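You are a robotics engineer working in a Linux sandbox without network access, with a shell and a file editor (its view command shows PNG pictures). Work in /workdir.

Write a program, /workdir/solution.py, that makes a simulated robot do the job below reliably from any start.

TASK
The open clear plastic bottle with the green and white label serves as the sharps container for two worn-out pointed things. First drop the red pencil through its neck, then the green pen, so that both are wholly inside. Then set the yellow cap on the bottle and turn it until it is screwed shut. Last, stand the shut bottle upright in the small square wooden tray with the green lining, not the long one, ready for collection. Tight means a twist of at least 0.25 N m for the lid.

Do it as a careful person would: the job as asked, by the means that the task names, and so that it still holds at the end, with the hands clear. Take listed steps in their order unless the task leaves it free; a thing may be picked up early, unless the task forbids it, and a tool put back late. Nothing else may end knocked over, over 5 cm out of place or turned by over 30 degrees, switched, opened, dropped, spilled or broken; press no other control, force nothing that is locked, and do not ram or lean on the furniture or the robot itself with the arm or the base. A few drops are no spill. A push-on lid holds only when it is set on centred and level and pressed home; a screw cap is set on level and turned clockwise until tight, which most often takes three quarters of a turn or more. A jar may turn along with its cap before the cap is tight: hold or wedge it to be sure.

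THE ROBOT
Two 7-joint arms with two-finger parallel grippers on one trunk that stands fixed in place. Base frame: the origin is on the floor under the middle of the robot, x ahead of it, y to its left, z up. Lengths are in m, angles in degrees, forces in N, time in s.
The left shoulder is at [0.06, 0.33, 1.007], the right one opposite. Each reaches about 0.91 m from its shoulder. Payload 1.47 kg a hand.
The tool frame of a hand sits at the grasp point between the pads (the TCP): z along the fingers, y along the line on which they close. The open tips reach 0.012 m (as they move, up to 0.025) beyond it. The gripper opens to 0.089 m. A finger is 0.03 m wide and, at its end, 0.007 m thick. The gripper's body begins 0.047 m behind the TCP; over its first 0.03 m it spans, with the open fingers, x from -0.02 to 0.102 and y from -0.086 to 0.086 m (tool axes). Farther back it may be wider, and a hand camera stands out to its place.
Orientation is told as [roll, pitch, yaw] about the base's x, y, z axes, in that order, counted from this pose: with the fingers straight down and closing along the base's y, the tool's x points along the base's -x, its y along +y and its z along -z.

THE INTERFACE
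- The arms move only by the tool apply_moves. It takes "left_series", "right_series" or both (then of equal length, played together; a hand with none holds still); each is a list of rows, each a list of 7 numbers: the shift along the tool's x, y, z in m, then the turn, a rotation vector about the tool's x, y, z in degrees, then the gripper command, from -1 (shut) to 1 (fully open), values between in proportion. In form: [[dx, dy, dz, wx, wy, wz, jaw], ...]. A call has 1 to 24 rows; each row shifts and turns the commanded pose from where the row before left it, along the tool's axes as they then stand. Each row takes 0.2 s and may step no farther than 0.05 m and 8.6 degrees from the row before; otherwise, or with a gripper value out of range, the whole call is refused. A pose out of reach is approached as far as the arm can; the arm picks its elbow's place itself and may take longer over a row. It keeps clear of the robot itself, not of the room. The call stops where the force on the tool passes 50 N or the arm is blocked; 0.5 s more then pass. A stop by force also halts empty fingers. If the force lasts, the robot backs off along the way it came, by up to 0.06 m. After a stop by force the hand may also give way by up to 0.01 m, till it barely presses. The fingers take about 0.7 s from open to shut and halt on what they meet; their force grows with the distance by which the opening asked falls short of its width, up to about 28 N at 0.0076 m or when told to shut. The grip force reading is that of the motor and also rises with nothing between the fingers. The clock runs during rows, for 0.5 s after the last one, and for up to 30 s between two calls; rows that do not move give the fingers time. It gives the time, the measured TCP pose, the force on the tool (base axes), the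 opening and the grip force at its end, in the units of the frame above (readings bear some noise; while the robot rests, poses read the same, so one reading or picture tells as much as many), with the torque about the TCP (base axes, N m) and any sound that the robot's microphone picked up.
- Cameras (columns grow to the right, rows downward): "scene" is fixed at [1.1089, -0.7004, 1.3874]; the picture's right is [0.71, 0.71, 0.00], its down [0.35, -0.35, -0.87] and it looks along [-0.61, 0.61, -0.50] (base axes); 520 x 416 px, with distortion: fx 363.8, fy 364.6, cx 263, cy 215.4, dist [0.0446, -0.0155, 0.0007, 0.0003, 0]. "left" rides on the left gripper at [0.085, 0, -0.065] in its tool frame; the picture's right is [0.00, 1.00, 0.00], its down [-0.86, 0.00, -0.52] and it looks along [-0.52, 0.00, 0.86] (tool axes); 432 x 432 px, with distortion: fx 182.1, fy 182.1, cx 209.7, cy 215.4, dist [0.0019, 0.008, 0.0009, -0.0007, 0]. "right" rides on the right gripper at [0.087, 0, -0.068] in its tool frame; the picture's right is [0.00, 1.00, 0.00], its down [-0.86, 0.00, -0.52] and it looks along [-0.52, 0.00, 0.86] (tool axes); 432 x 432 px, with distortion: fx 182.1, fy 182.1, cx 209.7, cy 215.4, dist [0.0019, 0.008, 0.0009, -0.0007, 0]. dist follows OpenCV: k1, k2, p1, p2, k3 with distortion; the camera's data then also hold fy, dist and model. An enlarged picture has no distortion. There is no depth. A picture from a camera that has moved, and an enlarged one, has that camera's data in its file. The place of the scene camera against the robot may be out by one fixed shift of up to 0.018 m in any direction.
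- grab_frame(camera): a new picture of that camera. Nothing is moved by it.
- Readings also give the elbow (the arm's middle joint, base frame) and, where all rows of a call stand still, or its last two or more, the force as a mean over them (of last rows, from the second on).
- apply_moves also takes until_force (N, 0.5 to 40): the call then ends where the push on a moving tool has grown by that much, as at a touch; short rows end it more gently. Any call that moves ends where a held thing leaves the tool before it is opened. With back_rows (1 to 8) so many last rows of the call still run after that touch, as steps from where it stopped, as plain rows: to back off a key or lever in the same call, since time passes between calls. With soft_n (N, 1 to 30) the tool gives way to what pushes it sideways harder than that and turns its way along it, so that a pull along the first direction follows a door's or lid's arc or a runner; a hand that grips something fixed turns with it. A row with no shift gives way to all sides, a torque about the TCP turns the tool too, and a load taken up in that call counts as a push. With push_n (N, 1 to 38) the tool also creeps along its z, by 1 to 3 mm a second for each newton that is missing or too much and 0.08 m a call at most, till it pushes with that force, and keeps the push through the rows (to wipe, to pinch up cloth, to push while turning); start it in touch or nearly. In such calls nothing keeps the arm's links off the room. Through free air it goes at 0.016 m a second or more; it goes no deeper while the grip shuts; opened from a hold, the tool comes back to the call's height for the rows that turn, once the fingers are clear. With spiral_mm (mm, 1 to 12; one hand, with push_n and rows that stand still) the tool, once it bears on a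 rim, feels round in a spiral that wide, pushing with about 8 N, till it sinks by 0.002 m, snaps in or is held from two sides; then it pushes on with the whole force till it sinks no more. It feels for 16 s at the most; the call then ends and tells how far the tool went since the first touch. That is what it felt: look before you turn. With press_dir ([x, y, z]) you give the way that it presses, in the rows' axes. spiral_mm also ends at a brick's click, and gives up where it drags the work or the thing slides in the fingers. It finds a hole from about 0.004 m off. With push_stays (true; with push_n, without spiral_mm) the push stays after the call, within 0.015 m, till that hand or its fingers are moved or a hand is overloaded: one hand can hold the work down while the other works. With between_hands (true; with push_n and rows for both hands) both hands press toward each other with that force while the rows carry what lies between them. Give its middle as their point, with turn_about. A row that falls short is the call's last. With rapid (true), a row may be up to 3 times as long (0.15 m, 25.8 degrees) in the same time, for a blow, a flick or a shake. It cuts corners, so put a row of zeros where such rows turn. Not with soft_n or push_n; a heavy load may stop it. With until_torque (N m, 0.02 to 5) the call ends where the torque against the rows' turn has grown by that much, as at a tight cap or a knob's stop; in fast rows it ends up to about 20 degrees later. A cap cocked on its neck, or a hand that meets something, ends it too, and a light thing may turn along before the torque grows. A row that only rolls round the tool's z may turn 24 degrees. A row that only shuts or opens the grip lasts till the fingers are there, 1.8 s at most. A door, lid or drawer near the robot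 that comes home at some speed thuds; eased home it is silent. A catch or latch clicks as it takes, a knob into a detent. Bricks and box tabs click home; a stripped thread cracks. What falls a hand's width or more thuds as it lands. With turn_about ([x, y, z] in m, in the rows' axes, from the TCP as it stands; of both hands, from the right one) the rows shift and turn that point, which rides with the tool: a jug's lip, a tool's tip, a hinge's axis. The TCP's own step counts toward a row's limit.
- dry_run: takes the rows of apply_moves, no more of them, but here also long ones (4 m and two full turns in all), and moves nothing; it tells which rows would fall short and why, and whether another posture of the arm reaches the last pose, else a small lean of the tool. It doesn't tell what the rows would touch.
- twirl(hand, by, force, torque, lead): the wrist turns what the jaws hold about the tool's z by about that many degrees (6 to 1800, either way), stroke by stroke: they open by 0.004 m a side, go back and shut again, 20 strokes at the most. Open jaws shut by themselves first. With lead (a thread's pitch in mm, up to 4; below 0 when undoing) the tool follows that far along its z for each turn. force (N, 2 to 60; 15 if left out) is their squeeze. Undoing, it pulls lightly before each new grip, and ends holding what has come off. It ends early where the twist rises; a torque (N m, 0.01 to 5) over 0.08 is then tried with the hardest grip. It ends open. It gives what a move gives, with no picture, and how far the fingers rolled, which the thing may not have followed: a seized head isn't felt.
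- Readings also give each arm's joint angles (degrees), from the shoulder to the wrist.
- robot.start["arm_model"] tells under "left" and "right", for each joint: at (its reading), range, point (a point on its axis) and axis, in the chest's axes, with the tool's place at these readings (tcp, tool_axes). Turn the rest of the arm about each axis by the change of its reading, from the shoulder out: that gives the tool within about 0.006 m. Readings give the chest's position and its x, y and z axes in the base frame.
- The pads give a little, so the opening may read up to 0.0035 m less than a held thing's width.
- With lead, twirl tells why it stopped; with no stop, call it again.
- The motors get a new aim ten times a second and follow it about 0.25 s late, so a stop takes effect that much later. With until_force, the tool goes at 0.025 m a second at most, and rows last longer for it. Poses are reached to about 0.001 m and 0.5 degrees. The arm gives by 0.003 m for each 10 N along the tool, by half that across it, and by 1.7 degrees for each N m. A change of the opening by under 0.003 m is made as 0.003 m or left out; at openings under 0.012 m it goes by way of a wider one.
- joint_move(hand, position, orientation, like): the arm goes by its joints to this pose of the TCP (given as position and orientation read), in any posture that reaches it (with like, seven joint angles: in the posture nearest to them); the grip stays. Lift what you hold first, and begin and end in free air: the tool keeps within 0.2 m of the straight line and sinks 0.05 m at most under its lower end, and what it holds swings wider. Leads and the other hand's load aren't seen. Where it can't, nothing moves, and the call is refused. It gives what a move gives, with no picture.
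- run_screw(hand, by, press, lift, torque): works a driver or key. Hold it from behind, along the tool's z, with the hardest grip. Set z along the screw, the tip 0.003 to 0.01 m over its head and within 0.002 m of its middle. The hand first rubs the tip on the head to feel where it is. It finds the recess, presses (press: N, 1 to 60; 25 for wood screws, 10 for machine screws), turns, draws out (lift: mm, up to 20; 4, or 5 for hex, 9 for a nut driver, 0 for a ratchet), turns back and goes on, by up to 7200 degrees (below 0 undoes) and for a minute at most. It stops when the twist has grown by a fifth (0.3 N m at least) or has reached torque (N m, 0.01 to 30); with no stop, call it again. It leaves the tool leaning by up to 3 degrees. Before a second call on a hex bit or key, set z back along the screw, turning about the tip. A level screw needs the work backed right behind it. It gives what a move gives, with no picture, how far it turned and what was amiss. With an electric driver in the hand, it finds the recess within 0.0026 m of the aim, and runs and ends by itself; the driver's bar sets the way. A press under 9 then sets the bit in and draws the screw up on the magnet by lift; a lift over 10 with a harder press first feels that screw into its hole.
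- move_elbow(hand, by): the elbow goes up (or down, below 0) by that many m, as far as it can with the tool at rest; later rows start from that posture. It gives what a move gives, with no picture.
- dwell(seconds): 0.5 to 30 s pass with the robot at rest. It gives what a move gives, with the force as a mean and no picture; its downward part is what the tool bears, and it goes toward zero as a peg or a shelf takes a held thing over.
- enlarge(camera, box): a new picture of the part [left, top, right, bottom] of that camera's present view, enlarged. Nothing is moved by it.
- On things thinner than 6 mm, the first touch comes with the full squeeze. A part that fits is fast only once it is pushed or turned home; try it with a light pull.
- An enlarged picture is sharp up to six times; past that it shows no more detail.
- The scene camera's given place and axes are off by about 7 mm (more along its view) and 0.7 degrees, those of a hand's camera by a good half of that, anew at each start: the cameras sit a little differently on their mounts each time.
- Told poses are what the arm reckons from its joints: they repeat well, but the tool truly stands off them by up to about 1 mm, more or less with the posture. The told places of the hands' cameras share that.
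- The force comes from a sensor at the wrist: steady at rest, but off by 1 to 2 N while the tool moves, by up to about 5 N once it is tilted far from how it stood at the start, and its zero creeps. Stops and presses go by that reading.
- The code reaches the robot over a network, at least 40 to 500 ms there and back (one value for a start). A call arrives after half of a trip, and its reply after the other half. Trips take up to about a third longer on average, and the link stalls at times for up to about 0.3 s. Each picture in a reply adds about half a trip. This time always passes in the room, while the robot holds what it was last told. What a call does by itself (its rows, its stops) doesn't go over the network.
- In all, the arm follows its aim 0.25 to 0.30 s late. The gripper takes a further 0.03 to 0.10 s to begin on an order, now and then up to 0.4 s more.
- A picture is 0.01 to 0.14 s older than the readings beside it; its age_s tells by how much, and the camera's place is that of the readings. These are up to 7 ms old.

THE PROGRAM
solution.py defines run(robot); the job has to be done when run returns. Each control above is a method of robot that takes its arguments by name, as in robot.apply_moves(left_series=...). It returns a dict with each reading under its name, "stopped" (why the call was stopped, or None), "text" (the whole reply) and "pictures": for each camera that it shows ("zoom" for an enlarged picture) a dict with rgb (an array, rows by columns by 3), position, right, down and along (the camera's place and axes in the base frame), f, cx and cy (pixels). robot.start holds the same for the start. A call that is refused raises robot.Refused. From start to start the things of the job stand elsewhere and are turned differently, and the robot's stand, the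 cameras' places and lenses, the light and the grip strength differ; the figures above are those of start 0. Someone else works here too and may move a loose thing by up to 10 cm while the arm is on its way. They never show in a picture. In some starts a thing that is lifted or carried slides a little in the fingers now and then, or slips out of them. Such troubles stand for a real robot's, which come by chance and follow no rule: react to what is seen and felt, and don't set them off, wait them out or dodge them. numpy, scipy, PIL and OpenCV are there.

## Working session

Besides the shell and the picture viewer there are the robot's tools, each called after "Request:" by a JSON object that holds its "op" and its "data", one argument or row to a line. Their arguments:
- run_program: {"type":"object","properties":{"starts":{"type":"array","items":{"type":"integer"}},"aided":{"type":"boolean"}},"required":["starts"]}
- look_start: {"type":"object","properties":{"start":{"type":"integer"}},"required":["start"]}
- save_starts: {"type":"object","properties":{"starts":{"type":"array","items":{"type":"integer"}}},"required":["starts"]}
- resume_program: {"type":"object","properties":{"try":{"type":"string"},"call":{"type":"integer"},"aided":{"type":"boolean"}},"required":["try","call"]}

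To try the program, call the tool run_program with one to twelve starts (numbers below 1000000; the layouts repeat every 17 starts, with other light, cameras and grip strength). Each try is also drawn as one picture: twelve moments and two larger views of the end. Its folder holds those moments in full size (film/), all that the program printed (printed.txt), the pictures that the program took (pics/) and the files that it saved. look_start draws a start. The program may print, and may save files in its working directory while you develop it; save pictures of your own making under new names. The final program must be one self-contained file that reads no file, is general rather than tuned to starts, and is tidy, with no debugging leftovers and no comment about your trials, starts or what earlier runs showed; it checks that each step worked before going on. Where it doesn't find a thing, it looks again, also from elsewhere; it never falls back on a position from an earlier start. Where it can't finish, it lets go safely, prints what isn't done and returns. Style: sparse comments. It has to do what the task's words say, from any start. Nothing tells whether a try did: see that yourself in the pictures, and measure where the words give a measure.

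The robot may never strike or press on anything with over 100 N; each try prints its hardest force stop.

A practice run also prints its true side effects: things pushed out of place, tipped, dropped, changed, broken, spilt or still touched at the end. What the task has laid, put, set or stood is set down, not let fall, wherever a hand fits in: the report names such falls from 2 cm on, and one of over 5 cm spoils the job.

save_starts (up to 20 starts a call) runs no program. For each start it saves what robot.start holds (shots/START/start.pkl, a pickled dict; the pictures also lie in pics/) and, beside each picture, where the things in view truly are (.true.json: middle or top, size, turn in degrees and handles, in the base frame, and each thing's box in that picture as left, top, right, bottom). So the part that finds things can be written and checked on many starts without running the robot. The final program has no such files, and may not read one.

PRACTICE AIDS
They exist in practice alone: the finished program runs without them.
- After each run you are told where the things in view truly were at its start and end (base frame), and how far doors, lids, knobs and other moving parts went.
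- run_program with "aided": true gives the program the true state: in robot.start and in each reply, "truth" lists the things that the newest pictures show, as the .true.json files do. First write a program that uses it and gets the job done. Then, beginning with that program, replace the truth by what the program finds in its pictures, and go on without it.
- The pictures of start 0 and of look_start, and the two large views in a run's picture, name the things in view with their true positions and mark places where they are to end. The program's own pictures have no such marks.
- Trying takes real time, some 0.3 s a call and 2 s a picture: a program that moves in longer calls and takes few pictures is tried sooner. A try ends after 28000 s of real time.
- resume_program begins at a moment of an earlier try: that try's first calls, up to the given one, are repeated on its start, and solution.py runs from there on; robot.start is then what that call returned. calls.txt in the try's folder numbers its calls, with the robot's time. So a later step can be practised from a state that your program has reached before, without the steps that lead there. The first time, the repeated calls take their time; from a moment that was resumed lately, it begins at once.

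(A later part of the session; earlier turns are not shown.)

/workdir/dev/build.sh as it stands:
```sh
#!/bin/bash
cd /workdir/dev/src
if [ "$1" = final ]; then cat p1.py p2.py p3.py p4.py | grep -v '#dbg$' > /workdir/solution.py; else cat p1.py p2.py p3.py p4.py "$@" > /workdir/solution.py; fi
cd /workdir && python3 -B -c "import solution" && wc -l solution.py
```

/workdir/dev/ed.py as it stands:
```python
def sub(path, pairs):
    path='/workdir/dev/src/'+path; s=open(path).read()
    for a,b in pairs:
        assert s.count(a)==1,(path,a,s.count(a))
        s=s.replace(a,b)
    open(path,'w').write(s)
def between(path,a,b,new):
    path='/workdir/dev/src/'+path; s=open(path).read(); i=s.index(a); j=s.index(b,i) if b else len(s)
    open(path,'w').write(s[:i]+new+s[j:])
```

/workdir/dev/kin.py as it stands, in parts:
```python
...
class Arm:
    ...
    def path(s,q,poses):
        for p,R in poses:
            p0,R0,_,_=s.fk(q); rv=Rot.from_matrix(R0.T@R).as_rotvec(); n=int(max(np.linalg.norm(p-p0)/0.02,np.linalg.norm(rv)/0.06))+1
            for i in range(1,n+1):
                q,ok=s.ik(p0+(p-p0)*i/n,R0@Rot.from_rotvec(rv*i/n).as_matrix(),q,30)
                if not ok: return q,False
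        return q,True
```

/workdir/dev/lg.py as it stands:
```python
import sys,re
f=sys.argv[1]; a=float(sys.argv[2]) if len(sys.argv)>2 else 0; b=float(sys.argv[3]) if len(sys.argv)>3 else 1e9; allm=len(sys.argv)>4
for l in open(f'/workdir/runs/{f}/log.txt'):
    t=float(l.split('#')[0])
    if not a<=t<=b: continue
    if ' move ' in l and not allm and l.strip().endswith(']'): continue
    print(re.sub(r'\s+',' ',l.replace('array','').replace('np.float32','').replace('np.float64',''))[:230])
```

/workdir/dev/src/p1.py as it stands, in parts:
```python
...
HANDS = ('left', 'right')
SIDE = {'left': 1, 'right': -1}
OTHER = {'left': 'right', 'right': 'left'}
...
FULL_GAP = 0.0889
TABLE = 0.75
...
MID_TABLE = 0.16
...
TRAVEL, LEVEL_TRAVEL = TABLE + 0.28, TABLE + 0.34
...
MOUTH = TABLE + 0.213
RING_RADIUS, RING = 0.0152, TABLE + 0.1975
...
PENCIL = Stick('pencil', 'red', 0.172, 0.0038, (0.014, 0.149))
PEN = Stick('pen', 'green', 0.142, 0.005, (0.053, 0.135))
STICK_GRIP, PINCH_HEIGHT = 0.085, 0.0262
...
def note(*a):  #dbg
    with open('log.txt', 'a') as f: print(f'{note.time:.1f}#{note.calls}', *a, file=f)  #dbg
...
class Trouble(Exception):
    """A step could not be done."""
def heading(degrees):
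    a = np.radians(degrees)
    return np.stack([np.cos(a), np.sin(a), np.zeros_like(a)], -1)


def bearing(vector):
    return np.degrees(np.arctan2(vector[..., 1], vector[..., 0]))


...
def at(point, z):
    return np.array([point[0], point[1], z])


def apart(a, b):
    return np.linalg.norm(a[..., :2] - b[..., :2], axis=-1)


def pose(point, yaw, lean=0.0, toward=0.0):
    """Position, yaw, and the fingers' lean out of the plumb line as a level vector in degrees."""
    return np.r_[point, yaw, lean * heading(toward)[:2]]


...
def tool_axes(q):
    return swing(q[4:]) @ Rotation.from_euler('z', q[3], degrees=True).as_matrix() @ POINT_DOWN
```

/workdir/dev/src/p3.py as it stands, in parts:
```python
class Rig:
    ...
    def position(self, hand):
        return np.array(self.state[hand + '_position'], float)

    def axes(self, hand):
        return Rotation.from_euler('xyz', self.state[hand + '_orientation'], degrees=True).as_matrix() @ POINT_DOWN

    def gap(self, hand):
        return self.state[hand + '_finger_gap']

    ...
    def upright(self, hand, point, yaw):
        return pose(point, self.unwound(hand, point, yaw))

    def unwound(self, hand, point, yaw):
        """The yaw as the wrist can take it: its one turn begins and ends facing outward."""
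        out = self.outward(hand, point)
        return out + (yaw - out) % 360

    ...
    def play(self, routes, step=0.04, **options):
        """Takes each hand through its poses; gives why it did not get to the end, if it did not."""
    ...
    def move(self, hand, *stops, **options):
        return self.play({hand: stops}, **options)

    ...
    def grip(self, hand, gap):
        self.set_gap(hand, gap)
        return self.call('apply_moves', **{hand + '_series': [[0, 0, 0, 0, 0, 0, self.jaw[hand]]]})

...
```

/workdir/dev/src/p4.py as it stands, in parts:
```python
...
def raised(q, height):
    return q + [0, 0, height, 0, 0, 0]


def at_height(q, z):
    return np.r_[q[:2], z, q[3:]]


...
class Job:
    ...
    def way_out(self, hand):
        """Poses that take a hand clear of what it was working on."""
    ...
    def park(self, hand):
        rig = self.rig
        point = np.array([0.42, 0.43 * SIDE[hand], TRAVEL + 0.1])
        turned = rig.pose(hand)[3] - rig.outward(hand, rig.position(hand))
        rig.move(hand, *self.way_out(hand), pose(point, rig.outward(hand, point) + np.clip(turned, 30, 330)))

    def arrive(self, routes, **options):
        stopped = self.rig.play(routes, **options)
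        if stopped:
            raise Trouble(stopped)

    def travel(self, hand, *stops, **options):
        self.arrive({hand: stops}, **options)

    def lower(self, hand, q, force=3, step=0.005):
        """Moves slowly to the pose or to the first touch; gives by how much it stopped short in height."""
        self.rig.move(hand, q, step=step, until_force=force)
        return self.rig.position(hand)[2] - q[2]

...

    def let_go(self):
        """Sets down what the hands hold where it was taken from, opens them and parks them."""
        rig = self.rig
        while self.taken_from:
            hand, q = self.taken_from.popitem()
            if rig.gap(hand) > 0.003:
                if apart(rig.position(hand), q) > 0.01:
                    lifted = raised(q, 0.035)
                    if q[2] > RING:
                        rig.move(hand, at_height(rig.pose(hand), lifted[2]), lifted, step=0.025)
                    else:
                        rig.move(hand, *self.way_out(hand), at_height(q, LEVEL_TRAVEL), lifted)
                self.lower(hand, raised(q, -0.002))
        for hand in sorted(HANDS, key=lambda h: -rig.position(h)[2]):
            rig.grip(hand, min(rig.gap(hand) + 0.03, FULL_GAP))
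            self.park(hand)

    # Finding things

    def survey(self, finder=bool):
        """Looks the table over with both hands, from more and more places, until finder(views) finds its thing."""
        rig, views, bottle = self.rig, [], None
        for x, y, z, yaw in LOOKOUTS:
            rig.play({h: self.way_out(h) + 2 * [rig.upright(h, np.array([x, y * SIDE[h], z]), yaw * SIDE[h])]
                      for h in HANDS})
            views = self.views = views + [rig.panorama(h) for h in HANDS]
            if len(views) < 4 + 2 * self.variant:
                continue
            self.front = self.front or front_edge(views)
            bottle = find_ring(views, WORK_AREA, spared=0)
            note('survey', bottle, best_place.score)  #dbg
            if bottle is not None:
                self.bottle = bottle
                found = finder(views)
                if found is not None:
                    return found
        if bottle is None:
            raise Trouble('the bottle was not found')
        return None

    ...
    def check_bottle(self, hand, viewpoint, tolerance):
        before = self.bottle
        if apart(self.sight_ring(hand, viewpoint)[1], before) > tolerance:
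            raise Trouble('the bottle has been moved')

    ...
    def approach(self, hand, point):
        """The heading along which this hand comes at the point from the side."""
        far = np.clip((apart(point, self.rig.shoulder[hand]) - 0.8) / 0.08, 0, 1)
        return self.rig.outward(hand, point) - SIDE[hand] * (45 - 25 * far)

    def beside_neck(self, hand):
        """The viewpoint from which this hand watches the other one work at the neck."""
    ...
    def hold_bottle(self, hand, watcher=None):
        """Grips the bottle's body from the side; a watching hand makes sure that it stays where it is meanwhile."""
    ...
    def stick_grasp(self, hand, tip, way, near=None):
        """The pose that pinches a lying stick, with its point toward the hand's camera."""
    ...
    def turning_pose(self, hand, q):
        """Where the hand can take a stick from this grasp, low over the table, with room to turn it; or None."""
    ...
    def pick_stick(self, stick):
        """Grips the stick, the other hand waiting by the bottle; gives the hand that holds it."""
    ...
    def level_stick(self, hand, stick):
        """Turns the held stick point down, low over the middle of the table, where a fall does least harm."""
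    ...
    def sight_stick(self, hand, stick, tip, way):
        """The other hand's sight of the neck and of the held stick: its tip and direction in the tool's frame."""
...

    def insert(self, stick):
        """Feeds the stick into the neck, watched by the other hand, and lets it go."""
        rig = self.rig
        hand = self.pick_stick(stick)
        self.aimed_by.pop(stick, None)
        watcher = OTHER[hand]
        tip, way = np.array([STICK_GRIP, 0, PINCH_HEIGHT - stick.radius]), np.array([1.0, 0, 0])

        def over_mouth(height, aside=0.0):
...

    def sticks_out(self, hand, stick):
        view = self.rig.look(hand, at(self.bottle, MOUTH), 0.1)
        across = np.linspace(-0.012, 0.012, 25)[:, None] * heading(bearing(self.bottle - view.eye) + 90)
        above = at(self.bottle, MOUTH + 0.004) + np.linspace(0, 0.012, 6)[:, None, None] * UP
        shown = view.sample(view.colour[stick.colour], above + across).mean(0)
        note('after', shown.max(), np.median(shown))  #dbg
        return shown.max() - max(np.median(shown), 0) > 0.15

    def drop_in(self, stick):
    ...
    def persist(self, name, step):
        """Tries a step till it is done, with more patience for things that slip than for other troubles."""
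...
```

```bash
cd /workdir; python3 - <<'E'
import sys; sys.path.insert(0,'dev')
from ed import *
between('p4.py','    def let_go(self):','    # Finding things','''    def put_back(self, hand, q):
        """Sets down what the hand holds at the pose where it took it."""
        rig, lifted = self.rig, raised(q, 0.035)
        if apart(rig.position(hand), q) > 0.01:
            if apart(rig.position(OTHER[hand]), self.bottle) > 0.03:
                self.park(OTHER[hand])
            if q[2] > RING:
                rig.move(hand, at_height(rig.pose(hand), lifted[2]), lifted, step=0.025)
            else:
                rig.move(hand, *self.way_out(hand), at_height(q, LEVEL_TRAVEL), lifted)
        self.lower(hand, raised(q, -0.002))

    def let_go(self):
        """Puts back what the hands hold, opens them and parks them."""
        rig = self.rig
        while self.taken_from:
            hand, q = self.taken_from.popitem()
            if rig.gap(hand) > 0.003:
                self.put_back(hand, q)
        for hand in sorted(HANDS, key=lambda h: -rig.position(h)[2]):
            rig.grip(hand, min(rig.gap(hand) + 0.03, FULL_GAP))
            self.park(hand)

''')
sub('p4.py',[("""            rig.play({h: self.way_out(h) + 2 * [rig.upright(h, np.array([x, y * SIDE[h], z]), yaw * SIDE[h])]
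                      for h in HANDS})
""","""            self.arrive({h: self.way_out(h) + 2 * [rig.upright(h, np.array([x, y * SIDE[h], z]), yaw * SIDE[h])]
                         for h in HANDS})
""")])
between('p4.py','    def insert(self, stick):','    def sticks_out','''    def feed(self, hand, stick):
        """Brings the held stick's point well into the neck, watched by the other hand."""
        rig, watcher = self.rig, OTHER[hand]
        tip, way = np.array([STICK_GRIP, 0, PINCH_HEIGHT - stick.radius]), np.array([1.0, 0, 0])

        def over_mouth(height, aside=0.0):
            toward = self.approach(hand, self.bottle)
            q = pose(self.bottle, rig.unwound(hand, self.bottle, toward), 90 - bearing(way[::2]), toward)
            q[:3] = at(self.bottle, MOUTH + height) + aside - tool_axes(q) @ tip
            return q

        aside = -0.11 * heading(self.approach(hand, self.bottle))
        aside[0] = max(aside[0], self.front + MID_TABLE - 0.02 - self.bottle[0])
        waiting = at_height(over_mouth(0, aside), TABLE + 0.156)
        self.arrive({hand: [at_height(waiting, rig.position(hand)[2]), waiting, waiting],
                     watcher: 2 * [self.beside_neck(watcher)(self.bottle)]})
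        ring, tip, way = self.sight_stick(hand, stick, tip, way)
        note('ring', ring, self.bottle)  #dbg
        if ring is None or apart(ring, self.bottle) > 0.005:
            self.check_bottle(watcher, self.beside_neck(watcher), 0.02)
        self.aimed_by[stick] = hand
        route = [over_mouth(0.028, 0.42 * aside), over_mouth(0.026)]
        for _ in range(3):
            self.travel(hand, *route, *2 * [over_mouth(0.008)], step=0.048)
            short = self.lower(hand, over_mouth(-0.05), 2.5)
            ring, tip, way = self.sight_stick(hand, stick, tip, way)
            point, along = rig.position(hand) + rig.axes(hand) @ tip, rig.axes(hand) @ way
            through = point + along * (MOUTH - point[2]) / along[2]
            note('inserted', short, ring, self.bottle, point, through)  #dbg
            if short < 0.03 and apart(through, self.bottle if ring is None else ring) < 0.011:
                return
            route = []
            self.travel(hand, raised(rig.pose(hand), 0.07 - short))
            self.check_bottle(watcher, self.beside_neck(watcher), 0.02)
        raise Trouble(f'the {stick.name} did not enter the neck')

    def insert(self, stick):
        rig = self.rig
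        hand = self.pick_stick(stick)
        watcher = OTHER[hand]
        self.aimed_by.pop(stick, None)
        self.level_stick(hand, stick)
        self.feed(hand, stick)
        del self.taken_from[hand]
        # The blow of the falling stick can topple the light bottle.
        try:
            self.hold_bottle(watcher)
        except Trouble as trouble:
            print(f'The bottle is not held for the {stick.name}: {trouble}.')
        rig.grip(hand, 0.04)
        rig.move(hand, *self.way_out(hand), raised(rig.pose(hand), 0.1))
        rig.grip(watcher, FULL_GAP)
        self.travel(watcher, *self.way_out(watcher))

''')
E
cat > dev/src/x_rare.py <<'E'


_sight, _feed = Job.sight_stick, Job.feed
seen = {'pencil': 0, 'pen': 0}
fed = {'pencil': 0, 'pen': 0}


def _biased(self, hand, stick, tip, way):
    ring, tip, way = _sight(self, hand, stick, tip, way)
    seen[stick.name] += 1
    if seen[stick.name] == 1:
        tip = tip + [0, 0, 0.011 if stick is PENCIL else -0.017]
    return ring, tip, way


def _refusing(self, hand, stick):
    _feed(self, hand, stick)
    fed[stick.name] += 1
    if fed[stick.name] == 1 and stick is PENCIL:
        self.travel(hand, raised(self.rig.pose(hand), 0.07))
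        raise Trouble('forced')


def _lefty(self, tip, way):
    def awkward(hand):
        q, shoulder = self.stick_grasp(hand, tip, way), self.rig.shoulder[hand]
        beyond = max(apart(q, shoulder) - 0.705, apart(self.bottle, shoulder) - 0.87, 0)
        return beyond, self.turning_pose(hand, q) is None, hand == 'right'
    hand = min(HANDS, key=awkward)
    print(hand, [awkward(h) for h in HANDS])
    return hand


Job.sight_stick, Job.feed, Job.stick_hand = _biased, _refusing, _lefty


def run(robot):
    job = Job(robot)
    job.persist('drop the pencil in', lambda: job.drop_in(PENCIL)) and job.persist('drop the pen in', lambda: job.drop_in(PEN))
E
dev/build.sh x_rare.py
```

```text
1286 solution.py
```

Request:
{"op": "run_program", "data": {
  "starts": [95,99,87,88,93,94]
}}

```text
start 95: the program ran to its end; ended at 491 s after 256 calls; force stops 0; side effects: none; picture: runs/032_start95/film.png
truly, at the start (base frame, m): pencil middle [0.668, -0.166, 0.754], turned 86.0 degrees; water bottle middle [0.551, -0.07, 0.856], turned 99.0 degrees; pen middle [0.524, -0.321, 0.755], turned -17.0 degrees; weighing tray top [0.64, 0.351, 0.755], turned 76.0 degrees
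truly, at the end (base frame, m): pencil middle [0.552, -0.076, 0.84], turned 98.0 degrees; water bottle middle [0.548, -0.072, 0.856], turned 99.0 degrees; pen middle [0.542, -0.076, 0.822], turned 81.0 degrees; weighing tray top [0.64, 0.351, 0.755], turned 76.0 degrees; clock minutes button middle [0.771, -0.159, 0.771], slid to -0.0 (shut 0.0, open 0.003); eraser middle [0.765, -0.085, 0.756], turned -15.0 degrees; clock start button middle [0.771, -0.198, 0.771], slid to -0.0 (shut 0.0, open 0.003); clock rocker middle [0.819, -0.22, 0.813], turned to -6.0 degrees (shut -6.0, open 6.0); clock reset button middle [0.771, -0.237, 0.771], slid to -0.0 (shut 0.0, open 0.003); lid middle [0.63, 0.17, 0.756], turned -90.0 degrees; clock power switch middle [0.771, -0.285, 0.772], slid to 0.014 (shut 0.0, open 0.014); chess clock middle [0.813, -0.22, 0.779], turned -90.0 degrees
truly, parts that move: clock rocker turns from -6 (shut) to 6 (open) degrees: -6 at the start, -6 to -6 on the way, -6 at the end; clock minutes button slides from 0 (shut) to 3 (open) mm: -0 at the start, -0 to -0 on the way, -0 at the end; clock start button slides from 0 (shut) to 3 (open) mm: -0 at the start, -0 to -0 on the way, -0 at the end; clock reset button slides from 0 (shut) to 3 (open) mm: -0 at the start, -0 to -0 on the way, -0 at the end; clock power switch slides from 0 (shut) to 14 (open) mm: 14 at the start, 14 to 14 on the way, 14 at the end; battery lid turns from 0 (shut) to 88 (open) degrees: -0 at the start, -0 to -0 on the way, -0 at the end; battery lid catch slides from 0 (shut) to 9 (open) mm: 0 at the start, 0 to 0 on the way, 0 at the end
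right [(np.float64(0.0627012581074392), False, False), (0, False, True)]
Could not drop the pencil in: forced.
right [(np.float64(0.07787977321689887), False, False), (0, False, True)]
Could not drop the pencil in: the pencil was no longer where it had been seen.
right [(np.float64(0.08273554178707121), True, False), (0, False, True)]
Could not drop the pencil in: the pencil is not in the fingers.
right [(np.float64(0.07194146918521338), True, False), (0, False, True)]
right [(np.float64(0.07134562708744663), True, False), (0, False, True)]
Could not drop the pen in: stopped in row 7 (right hand): the held thing left the tool.
right [(np.float64(0.08927528364912074), True, False), (0, False, True)]

start 99: the program ran to its end; ended at 354 s after 161 calls; force stops 0; side effects: none; picture: runs/032_start99/film.png
truly, at the start (base frame, m): pencil middle [0.553, -0.075, 0.754], turned -108.0 degrees; water bottle middle [0.732, 0.171, 0.856], turned 126.0 degrees; pen middle [0.623, -0.323, 0.755], turned -102.0 degrees; weighing tray top [0.651, 0.315, 0.755], turned 118.0 degrees
truly, at the end (base frame, m): pencil middle [0.727, 0.174, 0.84], turned -17.0 degrees; water bottle middle [0.731, 0.171, 0.856], turned 127.0 degrees; pen middle [0.739, 0.175, 0.824], turned -112.0 degrees; weighing tray top [0.651, 0.315, 0.755], turned 118.0 degrees; lid middle [0.63, 0.22, 0.756], turned -90.0 degrees; score card middle [0.81, 0.06, 0.75], turned -86.0 degrees; rubber stamp middle [0.92, 0.19, 0.789], turned -80.0 degrees; weighing tray middle [0.651, 0.315, 0.758], turned 118.0 degrees; eraser middle [0.765, -0.035, 0.756], turned -15.0 degrees; sponge middle [0.8, 0.365, 0.766]; ink pad lid middle [0.989, 0.195, 0.769], turned to -0.0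 degrees (shut 0.0, open 130.0); ink pad middle [0.989, 0.195, 0.757], turned -90.0 degrees; clock rocker middle [0.819, -0.17, 0.813], turned to -6.0 degrees (shut -6.0, open 6.0)
truly, parts that move: clock rocker turns from -6 (shut) to 6 (open) degrees: -6 at the start, -6 to -6 on the way, -6 at the end; clock reset button slides from 0 (shut) to 3 (open) mm: -0 at the start, -0 to -0 on the way, -0 at the end; clock power switch slides from 0 (shut) to 14 (open) mm: 14 at the start, 14 to 14 on the way, 14 at the end; clock start button slides from 0 (shut) to 3 (open) mm: -0 at the start, -0 to -0 on the way, -0 at the end; clock minutes button slides from 0 (shut) to 3 (open) mm: -0 at the start, -0 to -0 on the way, -0 at the end; battery lid turns from 0 (shut) to 88 (open) degrees: -0 at the start, -0 to -0 on the way, -0 at the end; battery lid catch slides from 0 (shut) to 9 (open) mm: 0 at the start, 0 to 0 on the way, 0 at the end; ink pad lid turns from 0 (shut) to 130 (open) degrees: -0 at the start, -0 to -0 on the way, -0 at the end
left [(0, False, False), (0, False, True)]
Could not drop the pencil in: forced.
left [(0, False, False), (0, False, True)]
right [(np.float64(0.13094639881400827), False, False), (0, False, True)]

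start 87: the program ran to its end; ended at 274 s after 155 calls; force stops 0; side effects: none; picture: runs/032_start87/film.png
truly, at the start (base frame, m): pencil middle [0.618, 0.032, 0.754], turned -151.0 degrees; water bottle middle [0.636, -0.135, 0.856], turned -13.0 degrees; pen middle [0.615, -0.325, 0.755], turned 104.0 degrees; weighing tray top [0.586, 0.314, 0.755], turned 156.0 degrees
truly, at the end (base frame, m): pencil middle [0.632, -0.133, 0.84], turned -48.0 degrees; water bottle middle [0.635, -0.136, 0.856], turned -13.0 degrees; pen middle [0.642, -0.133, 0.823], turned -92.0 degrees; weighing tray top [0.586, 0.314, 0.755], turned 156.0 degrees; clock minutes button middle [0.771, -0.209, 0.771], slid to -0.0 (shut 0.0, open 0.003); clock rocker middle [0.819, -0.27, 0.813], turned to -6.0 degrees (shut -6.0, open 6.0); eraser middle [0.765, -0.135, 0.756], turned -15.0 degrees; clock start button middle [0.771, -0.248, 0.771], slid to -0.0 (shut 0.0, open 0.003); clock reset button middle [0.771, -0.287, 0.771], slid to -0.0 (shut 0.0, open 0.003); chess clock middle [0.813, -0.27, 0.779], turned -90.0 degrees; clock power switch middle [0.771, -0.335, 0.772], slid to 0.014 (shut 0.0, open 0.014); score card middle [0.81, -0.04, 0.75], turned -86.0 degrees; lid middle [0.63, 0.12, 0.756], turned -90.0 degrees; battery lid middle [0.86, -0.27, 0.778], turned to -0.0 degrees (shut 0.0, open 88.0); battery lid catch middle [0.866, -0.308, 0.781], slid to 0.0 (shut 0.0, open 0.009)
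truly, parts that move: clock rocker turns from -6 (shut) to 6 (open) degrees: -6 at the start, -6 to -6 on the way, -6 at the end; clock minutes button slides from 0 (shut) to 3 (open) mm: -0 at the start, -0 to -0 on the way, -0 at the end; clock start button slides from 0 (shut) to 3 (open) mm: -0 at the start, -0 to -0 on the way, -0 at the end; clock reset button slides from 0 (shut) to 3 (open) mm: -0 at the start, -0 to -0 on the way, -0 at the end; battery lid turns from 0 (shut) to 88 (open) degrees: -0 at the start, -0 to -0 on the way, -0 at the end; battery lid catch slides from 0 (shut) to 9 (open) mm: 0 at the start, 0 to 0 on the way, 0 at the end; ink pad lid turns from 0 (shut) to 130 (open) degrees: -0 at the start, -0 to -0 on the way, -0 at the end; clock power switch slides from 0 (shut) to 14 (open) mm: 14 at the start, 14 to 14 on the way, 14 at the end
left [(0, False, False), (0, True, True)]
Could not drop the pencil in: forced.
left [(0, False, False), (0, True, True)]
right [(np.float64(0.14233627561819961), True, False), (0, False, True)]

start 88: the program ran to its end; ended at 419 s after 219 calls; force stops 0; side effects: none; picture: runs/032_start88/film.png
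truly, at the start (base frame, m): pencil middle [0.453, -0.109, 0.754], turned 94.0 degrees; water bottle middle [0.671, 0.021, 0.856], turned -33.0 degrees; pen middle [0.511, -0.358, 0.755], turned 167.0 degrees; weighing tray top [0.622, 0.256, 0.755], turned 2.0 degrees
truly, at the end (base frame, m): pencil middle [0.671, 0.026, 0.84], turned -48.0 degrees; water bottle middle [0.672, 0.02, 0.856], turned -32.0 degrees; pen middle [0.675, 0.014, 0.823], turned 166.0 degrees; weighing tray top [0.622, 0.256, 0.755], turned 2.0 degrees; lid middle [0.58, 0.12, 0.756], turned -90.0 degrees; score card middle [0.76, -0.04, 0.75], turned -86.0 degrees; eraser middle [0.715, -0.135, 0.756], turned -15.0 degrees; rubber stamp middle [0.87, 0.09, 0.789], turned -80.0 degrees; clock minutes button middle [0.721, -0.209, 0.771], slid to -0.0 (shut 0.0, open 0.003); clock rocker middle [0.769, -0.27, 0.813], turned to -6.0 degrees (shut -6.0, open 6.0); weighing tray middle [0.622, 0.256, 0.758], turned 2.0 degrees; clock start button middle [0.721, -0.248, 0.771], slid to -0.0 (shut 0.0, open 0.003); sponge middle [0.75, 0.265, 0.766]; black queen middle [0.925, -0.12, 0.788], turned -90.0 degrees; chess clock middle [0.763, -0.27, 0.779], turned -90.0 degrees; ink pad lid middle [0.939, 0.095, 0.769], turned to -0.0 degrees (shut 0.0, open 130.0)
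truly, parts that move: clock rocker turns from -6 (shut) to 6 (open) degrees: -6 at the start, -6 to -6 on the way, -6 at the end; clock minutes button slides from 0 (shut) to 3 (open) mm: -0 at the start, -0 to -0 on the way, -0 at the end; clock start button slides from 0 (shut) to 3 (open) mm: -0 at the start, -0 to -0 on the way, -0 at the end; clock reset button slides from 0 (shut) to 3 (open) mm: -0 at the start, -0 to -0 on the way, -0 at the end; clock power switch slides from 0 (shut) to 14 (open) mm: 14 at the start, 14 to 14 on the way, 14 at the end; battery lid turns from 0 (shut) to 88 (open) degrees: -0 at the start, -0 to -0 on the way, -0 at the end; ink pad lid turns from 0 (shut) to 130 (open) degrees: -0 at the start, -0 to -0 on the way, -0 at the end; battery lid catch slides from 0 (shut) to 9 (open) mm: 0 at the start, 0 to 0 on the way, 0 at the end
left [(0, False, False), (0, False, True)]
Could not drop the pencil in: forced.
left [(0, False, False), (0, False, True)]
Could not drop the pencil in: the pencil was no longer where it had been seen.
left [(0, False, False), (0, False, True)]
Could not drop the pencil in: the pencil was no longer where it had been seen.
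left [(0, False, False), (0, False, True)]
right [(np.float64(0.11164049187009195), False, False), (0, False, True)]

start 93: the program ran to its end; ended at 274 s after 156 calls; force stops 0; side effects: none; picture: runs/032_start93/film.png
truly, at the start (base frame, m): pencil middle [0.534, -0.012, 0.754], turned 57.0 degrees; water bottle middle [0.68, -0.008, 0.856], turned -171.0 degrees; pen middle [0.581, -0.126, 0.755], turned -173.0 degrees; weighing tray top [0.572, 0.337, 0.755], turned 30.0 degrees
truly, at the end (base frame, m): pencil middle [0.673, -0.015, 0.84], turned 51.0 degrees; water bottle middle [0.676, -0.009, 0.856], turned -173.0 degrees; pen middle [0.671, -0.005, 0.821], turned 32.0 degrees; weighing tray top [0.572, 0.337, 0.755], turned 30.0 degrees; clock rocker middle [0.819, -0.17, 0.813], turned to -6.0 degrees (shut -6.0, open 6.0); clock minutes button middle [0.771, -0.109, 0.771], slid to -0.0 (shut 0.0, open 0.003); eraser middle [0.765, -0.035, 0.756], turned -15.0 degrees; clock start button middle [0.771, -0.148, 0.771], slid to -0.0 (shut 0.0, open 0.003); clock reset button middle [0.771, -0.187, 0.771], slid to -0.0 (shut 0.0, open 0.003); chess clock middle [0.813, -0.17, 0.779], turned -90.0 degrees; score card middle [0.81, 0.06, 0.75], turned -86.0 degrees; lid middle [0.63, 0.22, 0.756], turned -90.0 degrees; battery lid middle [0.86, -0.17, 0.778], turned to -0.0 degrees (shut 0.0, open 88.0); clock power switch middle [0.771, -0.235, 0.772], slid to 0.014 (shut 0.0, open 0.014)
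truly, parts that move: clock rocker turns from -6 (shut) to 6 (open) degrees: -6 at the start, -6 to -6 on the way, -6 at the end; clock reset button slides from 0 (shut) to 3 (open) mm: -0 at the start, -0 to -0 on the way, -0 at the end; clock power switch slides from 0 (shut) to 14 (open) mm: 14 at the start, 14 to 14 on the way, 14 at the end; clock start button slides from 0 (shut) to 3 (open) mm: -0 at the start, -0 to -0 on the way, -0 at the end; clock minutes button slides from 0 (shut) to 3 (open) mm: -0 at the start, -0 to -0 on the way, -0 at the end; battery lid turns from 0 (shut) to 88 (open) degrees: -0 at the start, -0 to -0 on the way, -0 at the end; ink pad lid turns from 0 (shut) to 130 (open) degrees: -0 at the start, -0 to -0 on the way, -0 at the end; battery lid catch slides from 0 (shut) to 9 (open) mm: 0 at the start, 0 to 0 on the way, 0 at the end
left [(0, False, False), (0, False, True)]
Could not drop the pencil in: forced.
left [(0, False, False), (0, False, True)]
right [(0, True, False), (0, False, True)]

start 94: the program ran to its end; ended at 372 s after 195 calls; force stops 0; side effects: pen is still touched; picture: runs/032_start94/film.png
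truly, at the start (base frame, m): pencil middle [0.549, -0.186, 0.754], turned -129.0 degrees; water bottle middle [0.575, 0.104, 0.856], turned 174.0 degrees; pen middle [0.53, -0.091, 0.755], turned -178.0 degrees; weighing tray top [0.546, 0.302, 0.755], turned -109.0 degrees
truly, at the end (base frame, m): pencil middle [0.58, 0.103, 0.84], turned 143.0 degrees; water bottle middle [0.574, 0.102, 0.856], turned 173.0 degrees; pen middle [0.557, 0.1, 1.095], turned -118.0 degrees; weighing tray top [0.546, 0.302, 0.755], turned -109.0 degrees; lid middle [0.63, 0.17, 0.756], turned -90.0 degrees; weighing tray middle [0.546, 0.302, 0.758], turned -109.0 degrees; score card middle [0.81, 0.01, 0.75], turned -86.0 degrees; eraser middle [0.765, -0.085, 0.756], turned -15.0 degrees
truly, parts that move: clock rocker turns from -6 (shut) to 6 (open) degrees: -6 at the start, -6 to -6 on the way, -6 at the end; clock start button slides from 0 (shut) to 3 (open) mm: -0 at the start, -0 to -0 on the way, -0 at the end; clock minutes button slides from 0 (shut) to 3 (open) mm: -0 at the start, -0 to -0 on the way, -0 at the end; clock reset button slides from 0 (shut) to 3 (open) mm: -0 at the start, -0 to -0 on the way, -0 at the end; battery lid turns from 0 (shut) to 88 (open) degrees: -0 at the start, -0 to -0 on the way, -0 at the end; clock power switch slides from 0 (shut) to 14 (open) mm: 14 at the start, 14 to 14 on the way, 14 at the end; battery lid catch slides from 0 (shut) to 9 (open) mm: 0 at the start, 0 to 0 on the way, 0 at the end; ink pad lid turns from 0 (shut) to 130 (open) degrees: -0 at the start, -0 to -0 on the way, -0 at the end
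right [(np.float64(0.004855852495054269), True, False), (0, False, True)]
Could not drop the pencil in: the pencil was no longer where it had been seen.
right [(np.float64(0.06236035120327388), True, False), (0, False, True)]
Could not drop the pencil in: forced.
right [(np.float64(0.06783019358896014), True, False), (0, False, True)]
right [(0, True, False), (0, False, True)]
```

```bash
cd /workdir; for s in 95 99 87 88 93; do echo == $s; grep " inserted\|SHORT\|heard" runs/032_start$s/log.txt | sed 's/array//g' | cut -c1-170; done; echo; python3 dev/lg.py 032_start94 300 400 all | cut -c1-250
```

```text
== 95
61.8#37 inserted 0.046932778828212784 [ 0.5495 -0.0716  0.9475] [ 0.5498 -0.0715  0.9475] [ 0.547  -0.0817  0.9597] [ 0.547  -0.0817  0.963 ]
69.5#43 inserted 0.0008671812818094038 [ 0.547  -0.071   0.9475] [ 0.5491 -0.0711  0.9475] [ 0.5491 -0.072   0.914 ] [ 0.5492 -0.0717  0.963 ]
302.6#164 inserted 0.00035170878006962614 [ 0.5474 -0.0707  0.9475] [ 0.55   -0.071   0.9475] [ 0.5509 -0.0713  0.9134] [ 0.5509 -0.0715  0.963 ]
323.7#173 ['heard: thud']
444.7#233 inserted 0.0003719058392208652 [ 0.5492 -0.0771  0.9475] [ 0.5487 -0.0716  0.9475] [ 0.5529 -0.0556  0.9134] [ 0.553  -0.0555  0.963 ]
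452.7#239 inserted 0.0002930589165053288 [ 0.5483 -0.0722  0.9475] [ 0.5488 -0.0719  0.9475] [ 0.5489 -0.0714  0.9139] [ 0.549  -0.0716  0.963 ]
473.8#248 ['heard: thud']
== 99
76.4#39 inserted 0.04829965976337902 [0.7329 0.1702 0.9475] [0.7327 0.1711 0.9475] [0.726  0.1806 0.9613] [0.726  0.1806 0.963 ]
84.8#45 inserted 4.794507329097808e-05 [0.7315 0.1702 0.9475] [0.7324 0.1711 0.9475] [0.7313 0.173  0.9137] [0.7315 0.1726 0.963 ]
98.6#49 ['heard: thud, thud']
199.6#94 inserted -0.00021615721949563849 [0.7317 0.1717 0.9475] [0.7322 0.1716 0.9475] [0.7317 0.1726 0.9124] [0.7317 0.1726 0.963 ]
223.7#103 ['heard: thud']
305.1#138 inserted 0.0002304355204991726 [0.7301 0.1702 0.9475] [0.7302 0.1719 0.9475] [0.7363 0.1889 0.9128] [0.7369 0.1902 0.963 ]
313.5#144 inserted 0.0004387775874208355 [0.7277 0.1718 0.9475] [0.7302 0.172  0.9475] [0.73   0.172  0.9137] [0.7298 0.1717 0.963 ]
335.6#153 ['heard: thud']
== 87
60.4#37 inserted 0.04859773586168026 [ 0.6351 -0.1368  0.9475] [ 0.6369 -0.1359  0.9475] [ 0.6351 -0.1245  0.9624] [ 0.6351 -0.1245  0.963 ]
66.7#43 inserted 0.00045219396814499824 [ 0.635  -0.1365  0.9475] [ 0.6372 -0.1363  0.9475] [ 0.6381 -0.1359  0.913 ] [ 0.638  -0.1359  0.963 ]
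150.1#89 inserted -2.403501882197734e-05 [ 0.6353 -0.1362  0.9475] [ 0.6366 -0.136   0.9475] [ 0.6367 -0.1354  0.9126] [ 0.6368 -0.1351  0.963 ]
169.1#98 ['heard: thud']
232.7#132 inserted -0.00032234759665183965 [ 0.634  -0.1394  0.9475] [ 0.6352 -0.1353  0.9475] [ 0.643  -0.1181  0.913 ] [ 0.6428 -0.1188  0.963 ]
239.1#138 inserted -0.0002085380817200555 [ 0.6356 -0.1357  0.9475] [ 0.6351 -0.1354  0.9475] [ 0.6332 -0.1369  0.9133] [ 0.6338 -0.1361  0.963 ]
258.1#147 ['heard: thud']
== 88
68.3#38 inserted 0.045269255148708165 [0.67   0.0186 0.9475] [0.6708 0.0194 0.9475] [0.6679 0.0304 0.9584] [0.6679 0.0305 0.963 ]
75.1#44 inserted 0.00019864214082920828 [0.6708 0.0197 0.9475] [0.6711 0.0201 0.9475] [0.6715 0.0217 0.9133] [0.6714 0.0216 0.963 ]
290.8#153 inserted -0.0010515549508636202 [0.6707 0.0195 0.9475] [0.6724 0.0203 0.9475] [0.6721 0.0208 0.9121] [0.6722 0.0211 0.963 ]
310.4#162 ['heard: thud']
375.9#196 inserted -4.704736809335586e-05 [0.67   0.022  0.9475] [0.6715 0.0218 0.9475] [0.6765 0.0404 0.9165] [0.6766 0.0406 0.963 ]
382.9#202 inserted 0.0003082837929726523 [0.6702 0.0212 0.9475] [0.6713 0.0213 0.9475] [0.6718 0.0228 0.9129] [0.6718 0.0228 0.963 ]
403.0#211 ['heard: thud']
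== 93
59.1#38 inserted 0.046410036508171215 [ 0.6811 -0.0097  0.9475] [ 0.6805 -0.0093  0.9475] [0.6769 0.0007 0.9591] [0.6769 0.0007 0.963 ]
65.6#44 inserted -0.0004881816009290052 [ 0.68   -0.0099  0.9475] [ 0.6811 -0.0091  0.9475] [ 0.6815 -0.0083  0.9162] [ 0.6814 -0.0084  0.963 ]
147.4#90 inserted -0.00012639153839777428 [ 0.679  -0.0102  0.9475] [ 0.6794 -0.0093  0.9475] [ 0.6801 -0.0097  0.9095] [ 0.68   -0.0098  0.963 ]
166.1#99 ['heard: thud']
233.1#133 inserted -0.0002180867565746425 [ 0.6798 -0.0104  0.9475] [ 0.679  -0.0061  0.9475] [0.685  0.0119 0.9083] [0.6853 0.0128 0.963 ]
239.6#139 inserted 0.00043626766825832775 [ 0.6761 -0.0058  0.9475] [ 0.6768 -0.0061  0.9475] [ 0.6769 -0.0042  0.913 ] [ 0.6767 -0.0057  0.963 ]
258.7#148 ['heard: thud']

300.2#156 move right [0.542, -0.097, 1.03, 361.528, 0.0, 0.0] rows 8 miss [-0.9, 0.5, 1.0, -0.0, 0.3, 0.1] j [-28, 73, 115, 87, -73, 114, -115] 
301.8#157 move right [0.542, -0.097, 0.906, 361.528, 0.0, 0.0] rows 4 miss [0.0, -0.0, -0.6, -0.0, 0.0, 0.0] j [-34, 84, 107, 101, -81, 105, -112] 
301.8#158 stick pen (([ 0.4571, -0.0932, 0.755 ]), ([-0.9998, -0.0177, -0. ])) [(0.91, 1.34), (0.42, 0.0), (0.42, 0.0), (0.39, 0.0)] 
303.8#159 move right [0.542, -0.092, 0.821, 361.015, 0.0, 0.0] rows 3 miss [0.7, -0.1, 1.0, -0.0, -0.1, -0.1] j [-35, 90, 99, 105, -88, 99, -111] 
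303.8#160 stick pen (([ 0.4495, -0.093 , 0.755 ]), ([-0.9997, -0.0241, -0. ])) [(0.91, 0.51), (0.43, 0.0), (0.43, 0.0), (0.38, 0.0)] 
305.3#161 move right [0.534, -0.091, 0.796, 361.379, 0.0, 0.0] rows 1 miss [-0.2, 0.7, -0.4, 0.2, 0.0, 0.0] j [-36, 92, 96, 107, -90, 97, -110] 
306.9#162 move right [0.534, -0.091, 0.776, 361.379, 0.0, 0.0] rows 4 miss [-0.4, -1.0, -0.2, -0.4, -0.2, -0.0] j [-36, 94, 95, 108, -92, 96, -110] 
308.0#163 move right [0.534, -0.091, 0.776, 361.379, 0.0, 0.0] rows 2 miss [0.2, 0.2, -0.1, 0.2, -0.1, -0.1] j [-36, 93, 94, 108, -92, 96, -110] 
309.2#164 took pen 0.01 [ 0.0002 0.0002 -0.0001 0.2207 -0.1 -0.0028] [0.2, -0.3, -0.1] 
311.3#165 move right [0.625, -0.06, 0.806, 361.6, 0.0, 0.0] rows 6 miss [-0.6, -0.2, 0.4, 0.0, 0.1, 0.0] j [-21, 90, 97, 82, -91, 97, -121] 
315.1#166 roll right 291 0.2 
318.2#167 move right [0.625, -0.06, 0.906, 70.546, 29.975, 84.862] rows 12 miss [-0.1, -1.0, 0.4, -0.5, 0.5, -0.2] j [-59, 118, 83, 117, -56, 14, 119] 
321.2#168 move right [0.603, -0.028, 0.906, 85.226, 7.491, 89.688] rows 7 miss [0.4, 0.0, 0.7, 0.2, -0.3, 0.0] j [-54, 116, 88, 110, -38, 31, 105] 
321.2#168 move left [0.442, 0.113, 1.103, -4.774, 45.84, -3.829] rows 7 miss [0.3, 0.9, -0.3, 0.1, -0.4, 0.3] j [45, -34, -6, 142, -44, 41, -120] 
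321.2#169 held 0.52 0.46296296296296297 [ 0.0597 -0. 0.004 ] [ 0.9773 -0. -0.2121] [ 0. -0. 0.0169] 
321.2#169 ring [0.5726 0.1031 0.9475] [0.5722 0.1031 0.9475] 
324.1#170 move right [0.572, 0.103, 1.056, 85.226, 8.51, 101.89] rows 8 miss [-0.3, 0.2, -0.0, -0.1, 0.2, 0.0] j [-33, 106, 98, 112, -16, 8, 96] 
326.3#171 move right [0.572, 0.103, 0.998, 85.226, 8.51, 101.89] rows 12 miss [-0.6, -0.0, 31.2, -0.2, 0.4, 0.0] j [-34, 109, 96, 112, -17, 9, 93] stopped in row 7 (right hand): the force on the tool changed by as much as was aske
326.3#172 held 0.55 0.5185185185185185 [ 0.0716 -0. -0.0007] [ 0.9698 0. -0.2439] [ 0. -0. 0.0173] 
326.3#172 inserted 0.031178375000992964 [0.5736 0.1026 0.9475] [0.5722 0.1031 0.9475] [0.5729 0.1174 0.9479] [0.573 0.1178 0.963 ] 
327.8#173 move right [0.572, 0.103, 1.068, 85.072, 8.903, 101.912] rows 1 miss [-0.2, 0.2, -0.6, -0.1, 0.0, -0.1] j [-33, 104, 98, 113, -14, 7, 96] 
328.9#174 move left [0.442, 0.113, 1.103, -4.774, 45.84, -3.829] rows 2 miss [0.3, -0.0, 0.4, 0.2, 0.1, -0.0] j [45, -35, -6, 142, -45, 40, -119] 
328.9#175 near left bottle 0.012 [0.5724 0.1029 0.9475] (([0.3957]), (0.4748748421669007), (0.0)) 0.9111111111111111 0.0006595847242751623 
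330.5#176 move right [0.571, 0.086, 1.052, 85.199, 8.715, 103.75] rows 2 miss [0.4, 0.2, 0.2, 0.2, -0.5, -0.1] j [-36, 108, 98, 114, -15, 10, 93] 
333.7#177 move right [0.571, 0.086, 0.994, 85.199, 8.715, 103.75] rows 12 miss [0.4, -0.1, 0.4, 0.1, -0.4, -0.1] j [-37, 112, 94, 113, -8, 12, 82] 
333.7#178 held 0.55 0.5185185185185185 [ 0.0737 -0. 0.0004] [ 0.9736 -0. -0.2281] [ 0. -0. 0.0177] 
333.7#178 inserted 0.0004196278732736536 [0.5716 0.1035 0.9475] [0.5724 0.1029 0.9475] [0.5728 0.1044 0.9135] [0.5728 0.1037 0.963 ] 
338.9#179 move left [0.483, 0.167, 1.097, 139.731, 35.824, -33.799] rows 20 miss [0.4, -0.9, -0.2, -0.3, -0.5, -0.3] j [42, -36, -23, 146, 17, 23, -36] 
343.8#180 move left [0.524, 0.222, 1.09, 283.89, 25.703, -63.807] rows 20 miss [-0.4, 0.7, 0.1, -0.1, 0.2, 0.7] j [38, -19, -44, 132, 65, 58, 62] 
344.8#181 move left [0.526, 0.224, 1.09, 291.098, 25.197, -65.308] rows 1 miss [0.5, -0.2, 0.6, 0.0, 0.2, -0.2] j [38, -17, -45, 131, 68, 62, 68] 
346.8#182 move left [0.526, 0.224, 0.865, 291.098, 25.197, -65.308] rows 6 miss [-1.8, 0.7, -0.5, 0.2, -0.0, -0.1] j [35, 24, -50, 136, 96, 84, 31] 
348.0#183 move left [0.547, 0.168, 0.865, 291.098, 25.197, -65.308] rows 2 miss [0.5, -0.9, 0.3, 0.1, -0.2, -0.1] j [39, 24, -44, 133, 103, 78, 34] 
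349.8#184 move left [0.57, 0.11, 0.865, 291.098, 25.197, -65.308] rows 5 miss [-0.9, -0.4, -0.2, -0.5, -0.3, 0.2] j [44, 26, -41, 129, 110, 73, 36] 
350.9#185 move left [0.57, 0.11, 0.865, 291.098, 25.197, -65.308] rows 2 miss [1.0, 0.5, -0.2, -0.2, -0.0, -0.2] j [43, 27, -41, 128, 110, 74, 36] 
352.9#186 hold 0.0616 [-0.1, 0.3, -0.1] 
355.8#188 move right [0.571, 0.086, 1.094, 85.114, 8.745, 103.933] rows 4 miss [0.1, 0.1, 0.7, -0.1, 0.2, -0.1] j [-35, 101, 100, 114, -3, 8, 89] 
360.5#190 move left [0.53, 0.215, 1.09, 290.781, 25.072, -65.571] rows 9 miss [-0.3, -0.1, -0.9, 0.3, 0.2, 0.1] j [40, -16, -46, 131, 69, 61, 67] 
365.3#191 move left [0.487, 0.165, 1.096, 146.743, 35.308, -35.422] rows 20 miss [0.5, 0.8, 0.2, -0.0, -0.2, -0.1] j [42, -35, -24, 146, 21, 23, -33] 
370.0#192 move left [0.444, 0.116, 1.103, 2.415, 45.337, -5.354] rows 20 miss [0.2, -0.3, 0.9, 0.3, 0.0, 0.2] j [43, -35, -6, 142, -42, 38, -114] 
371.2#193 move left [0.442, 0.113, 1.103, -4.801, 45.839, -3.85] rows 2 miss [0.0, -0.8, -1.2, -0.3, 0.1, 0.0] j [44, -34, -6, 142, -45, 40, -120] 
371.2#194 near left bottle 0.012 [0.5725 0.1025 0.9475] (([0.391]), (0.46919481754302983), (0.0)) 0.8666666666666667 0.0006644100079567255 
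371.2#195 after -0.046795264 -0.12478999 
371.2#195 DONE drop the pen in 
```

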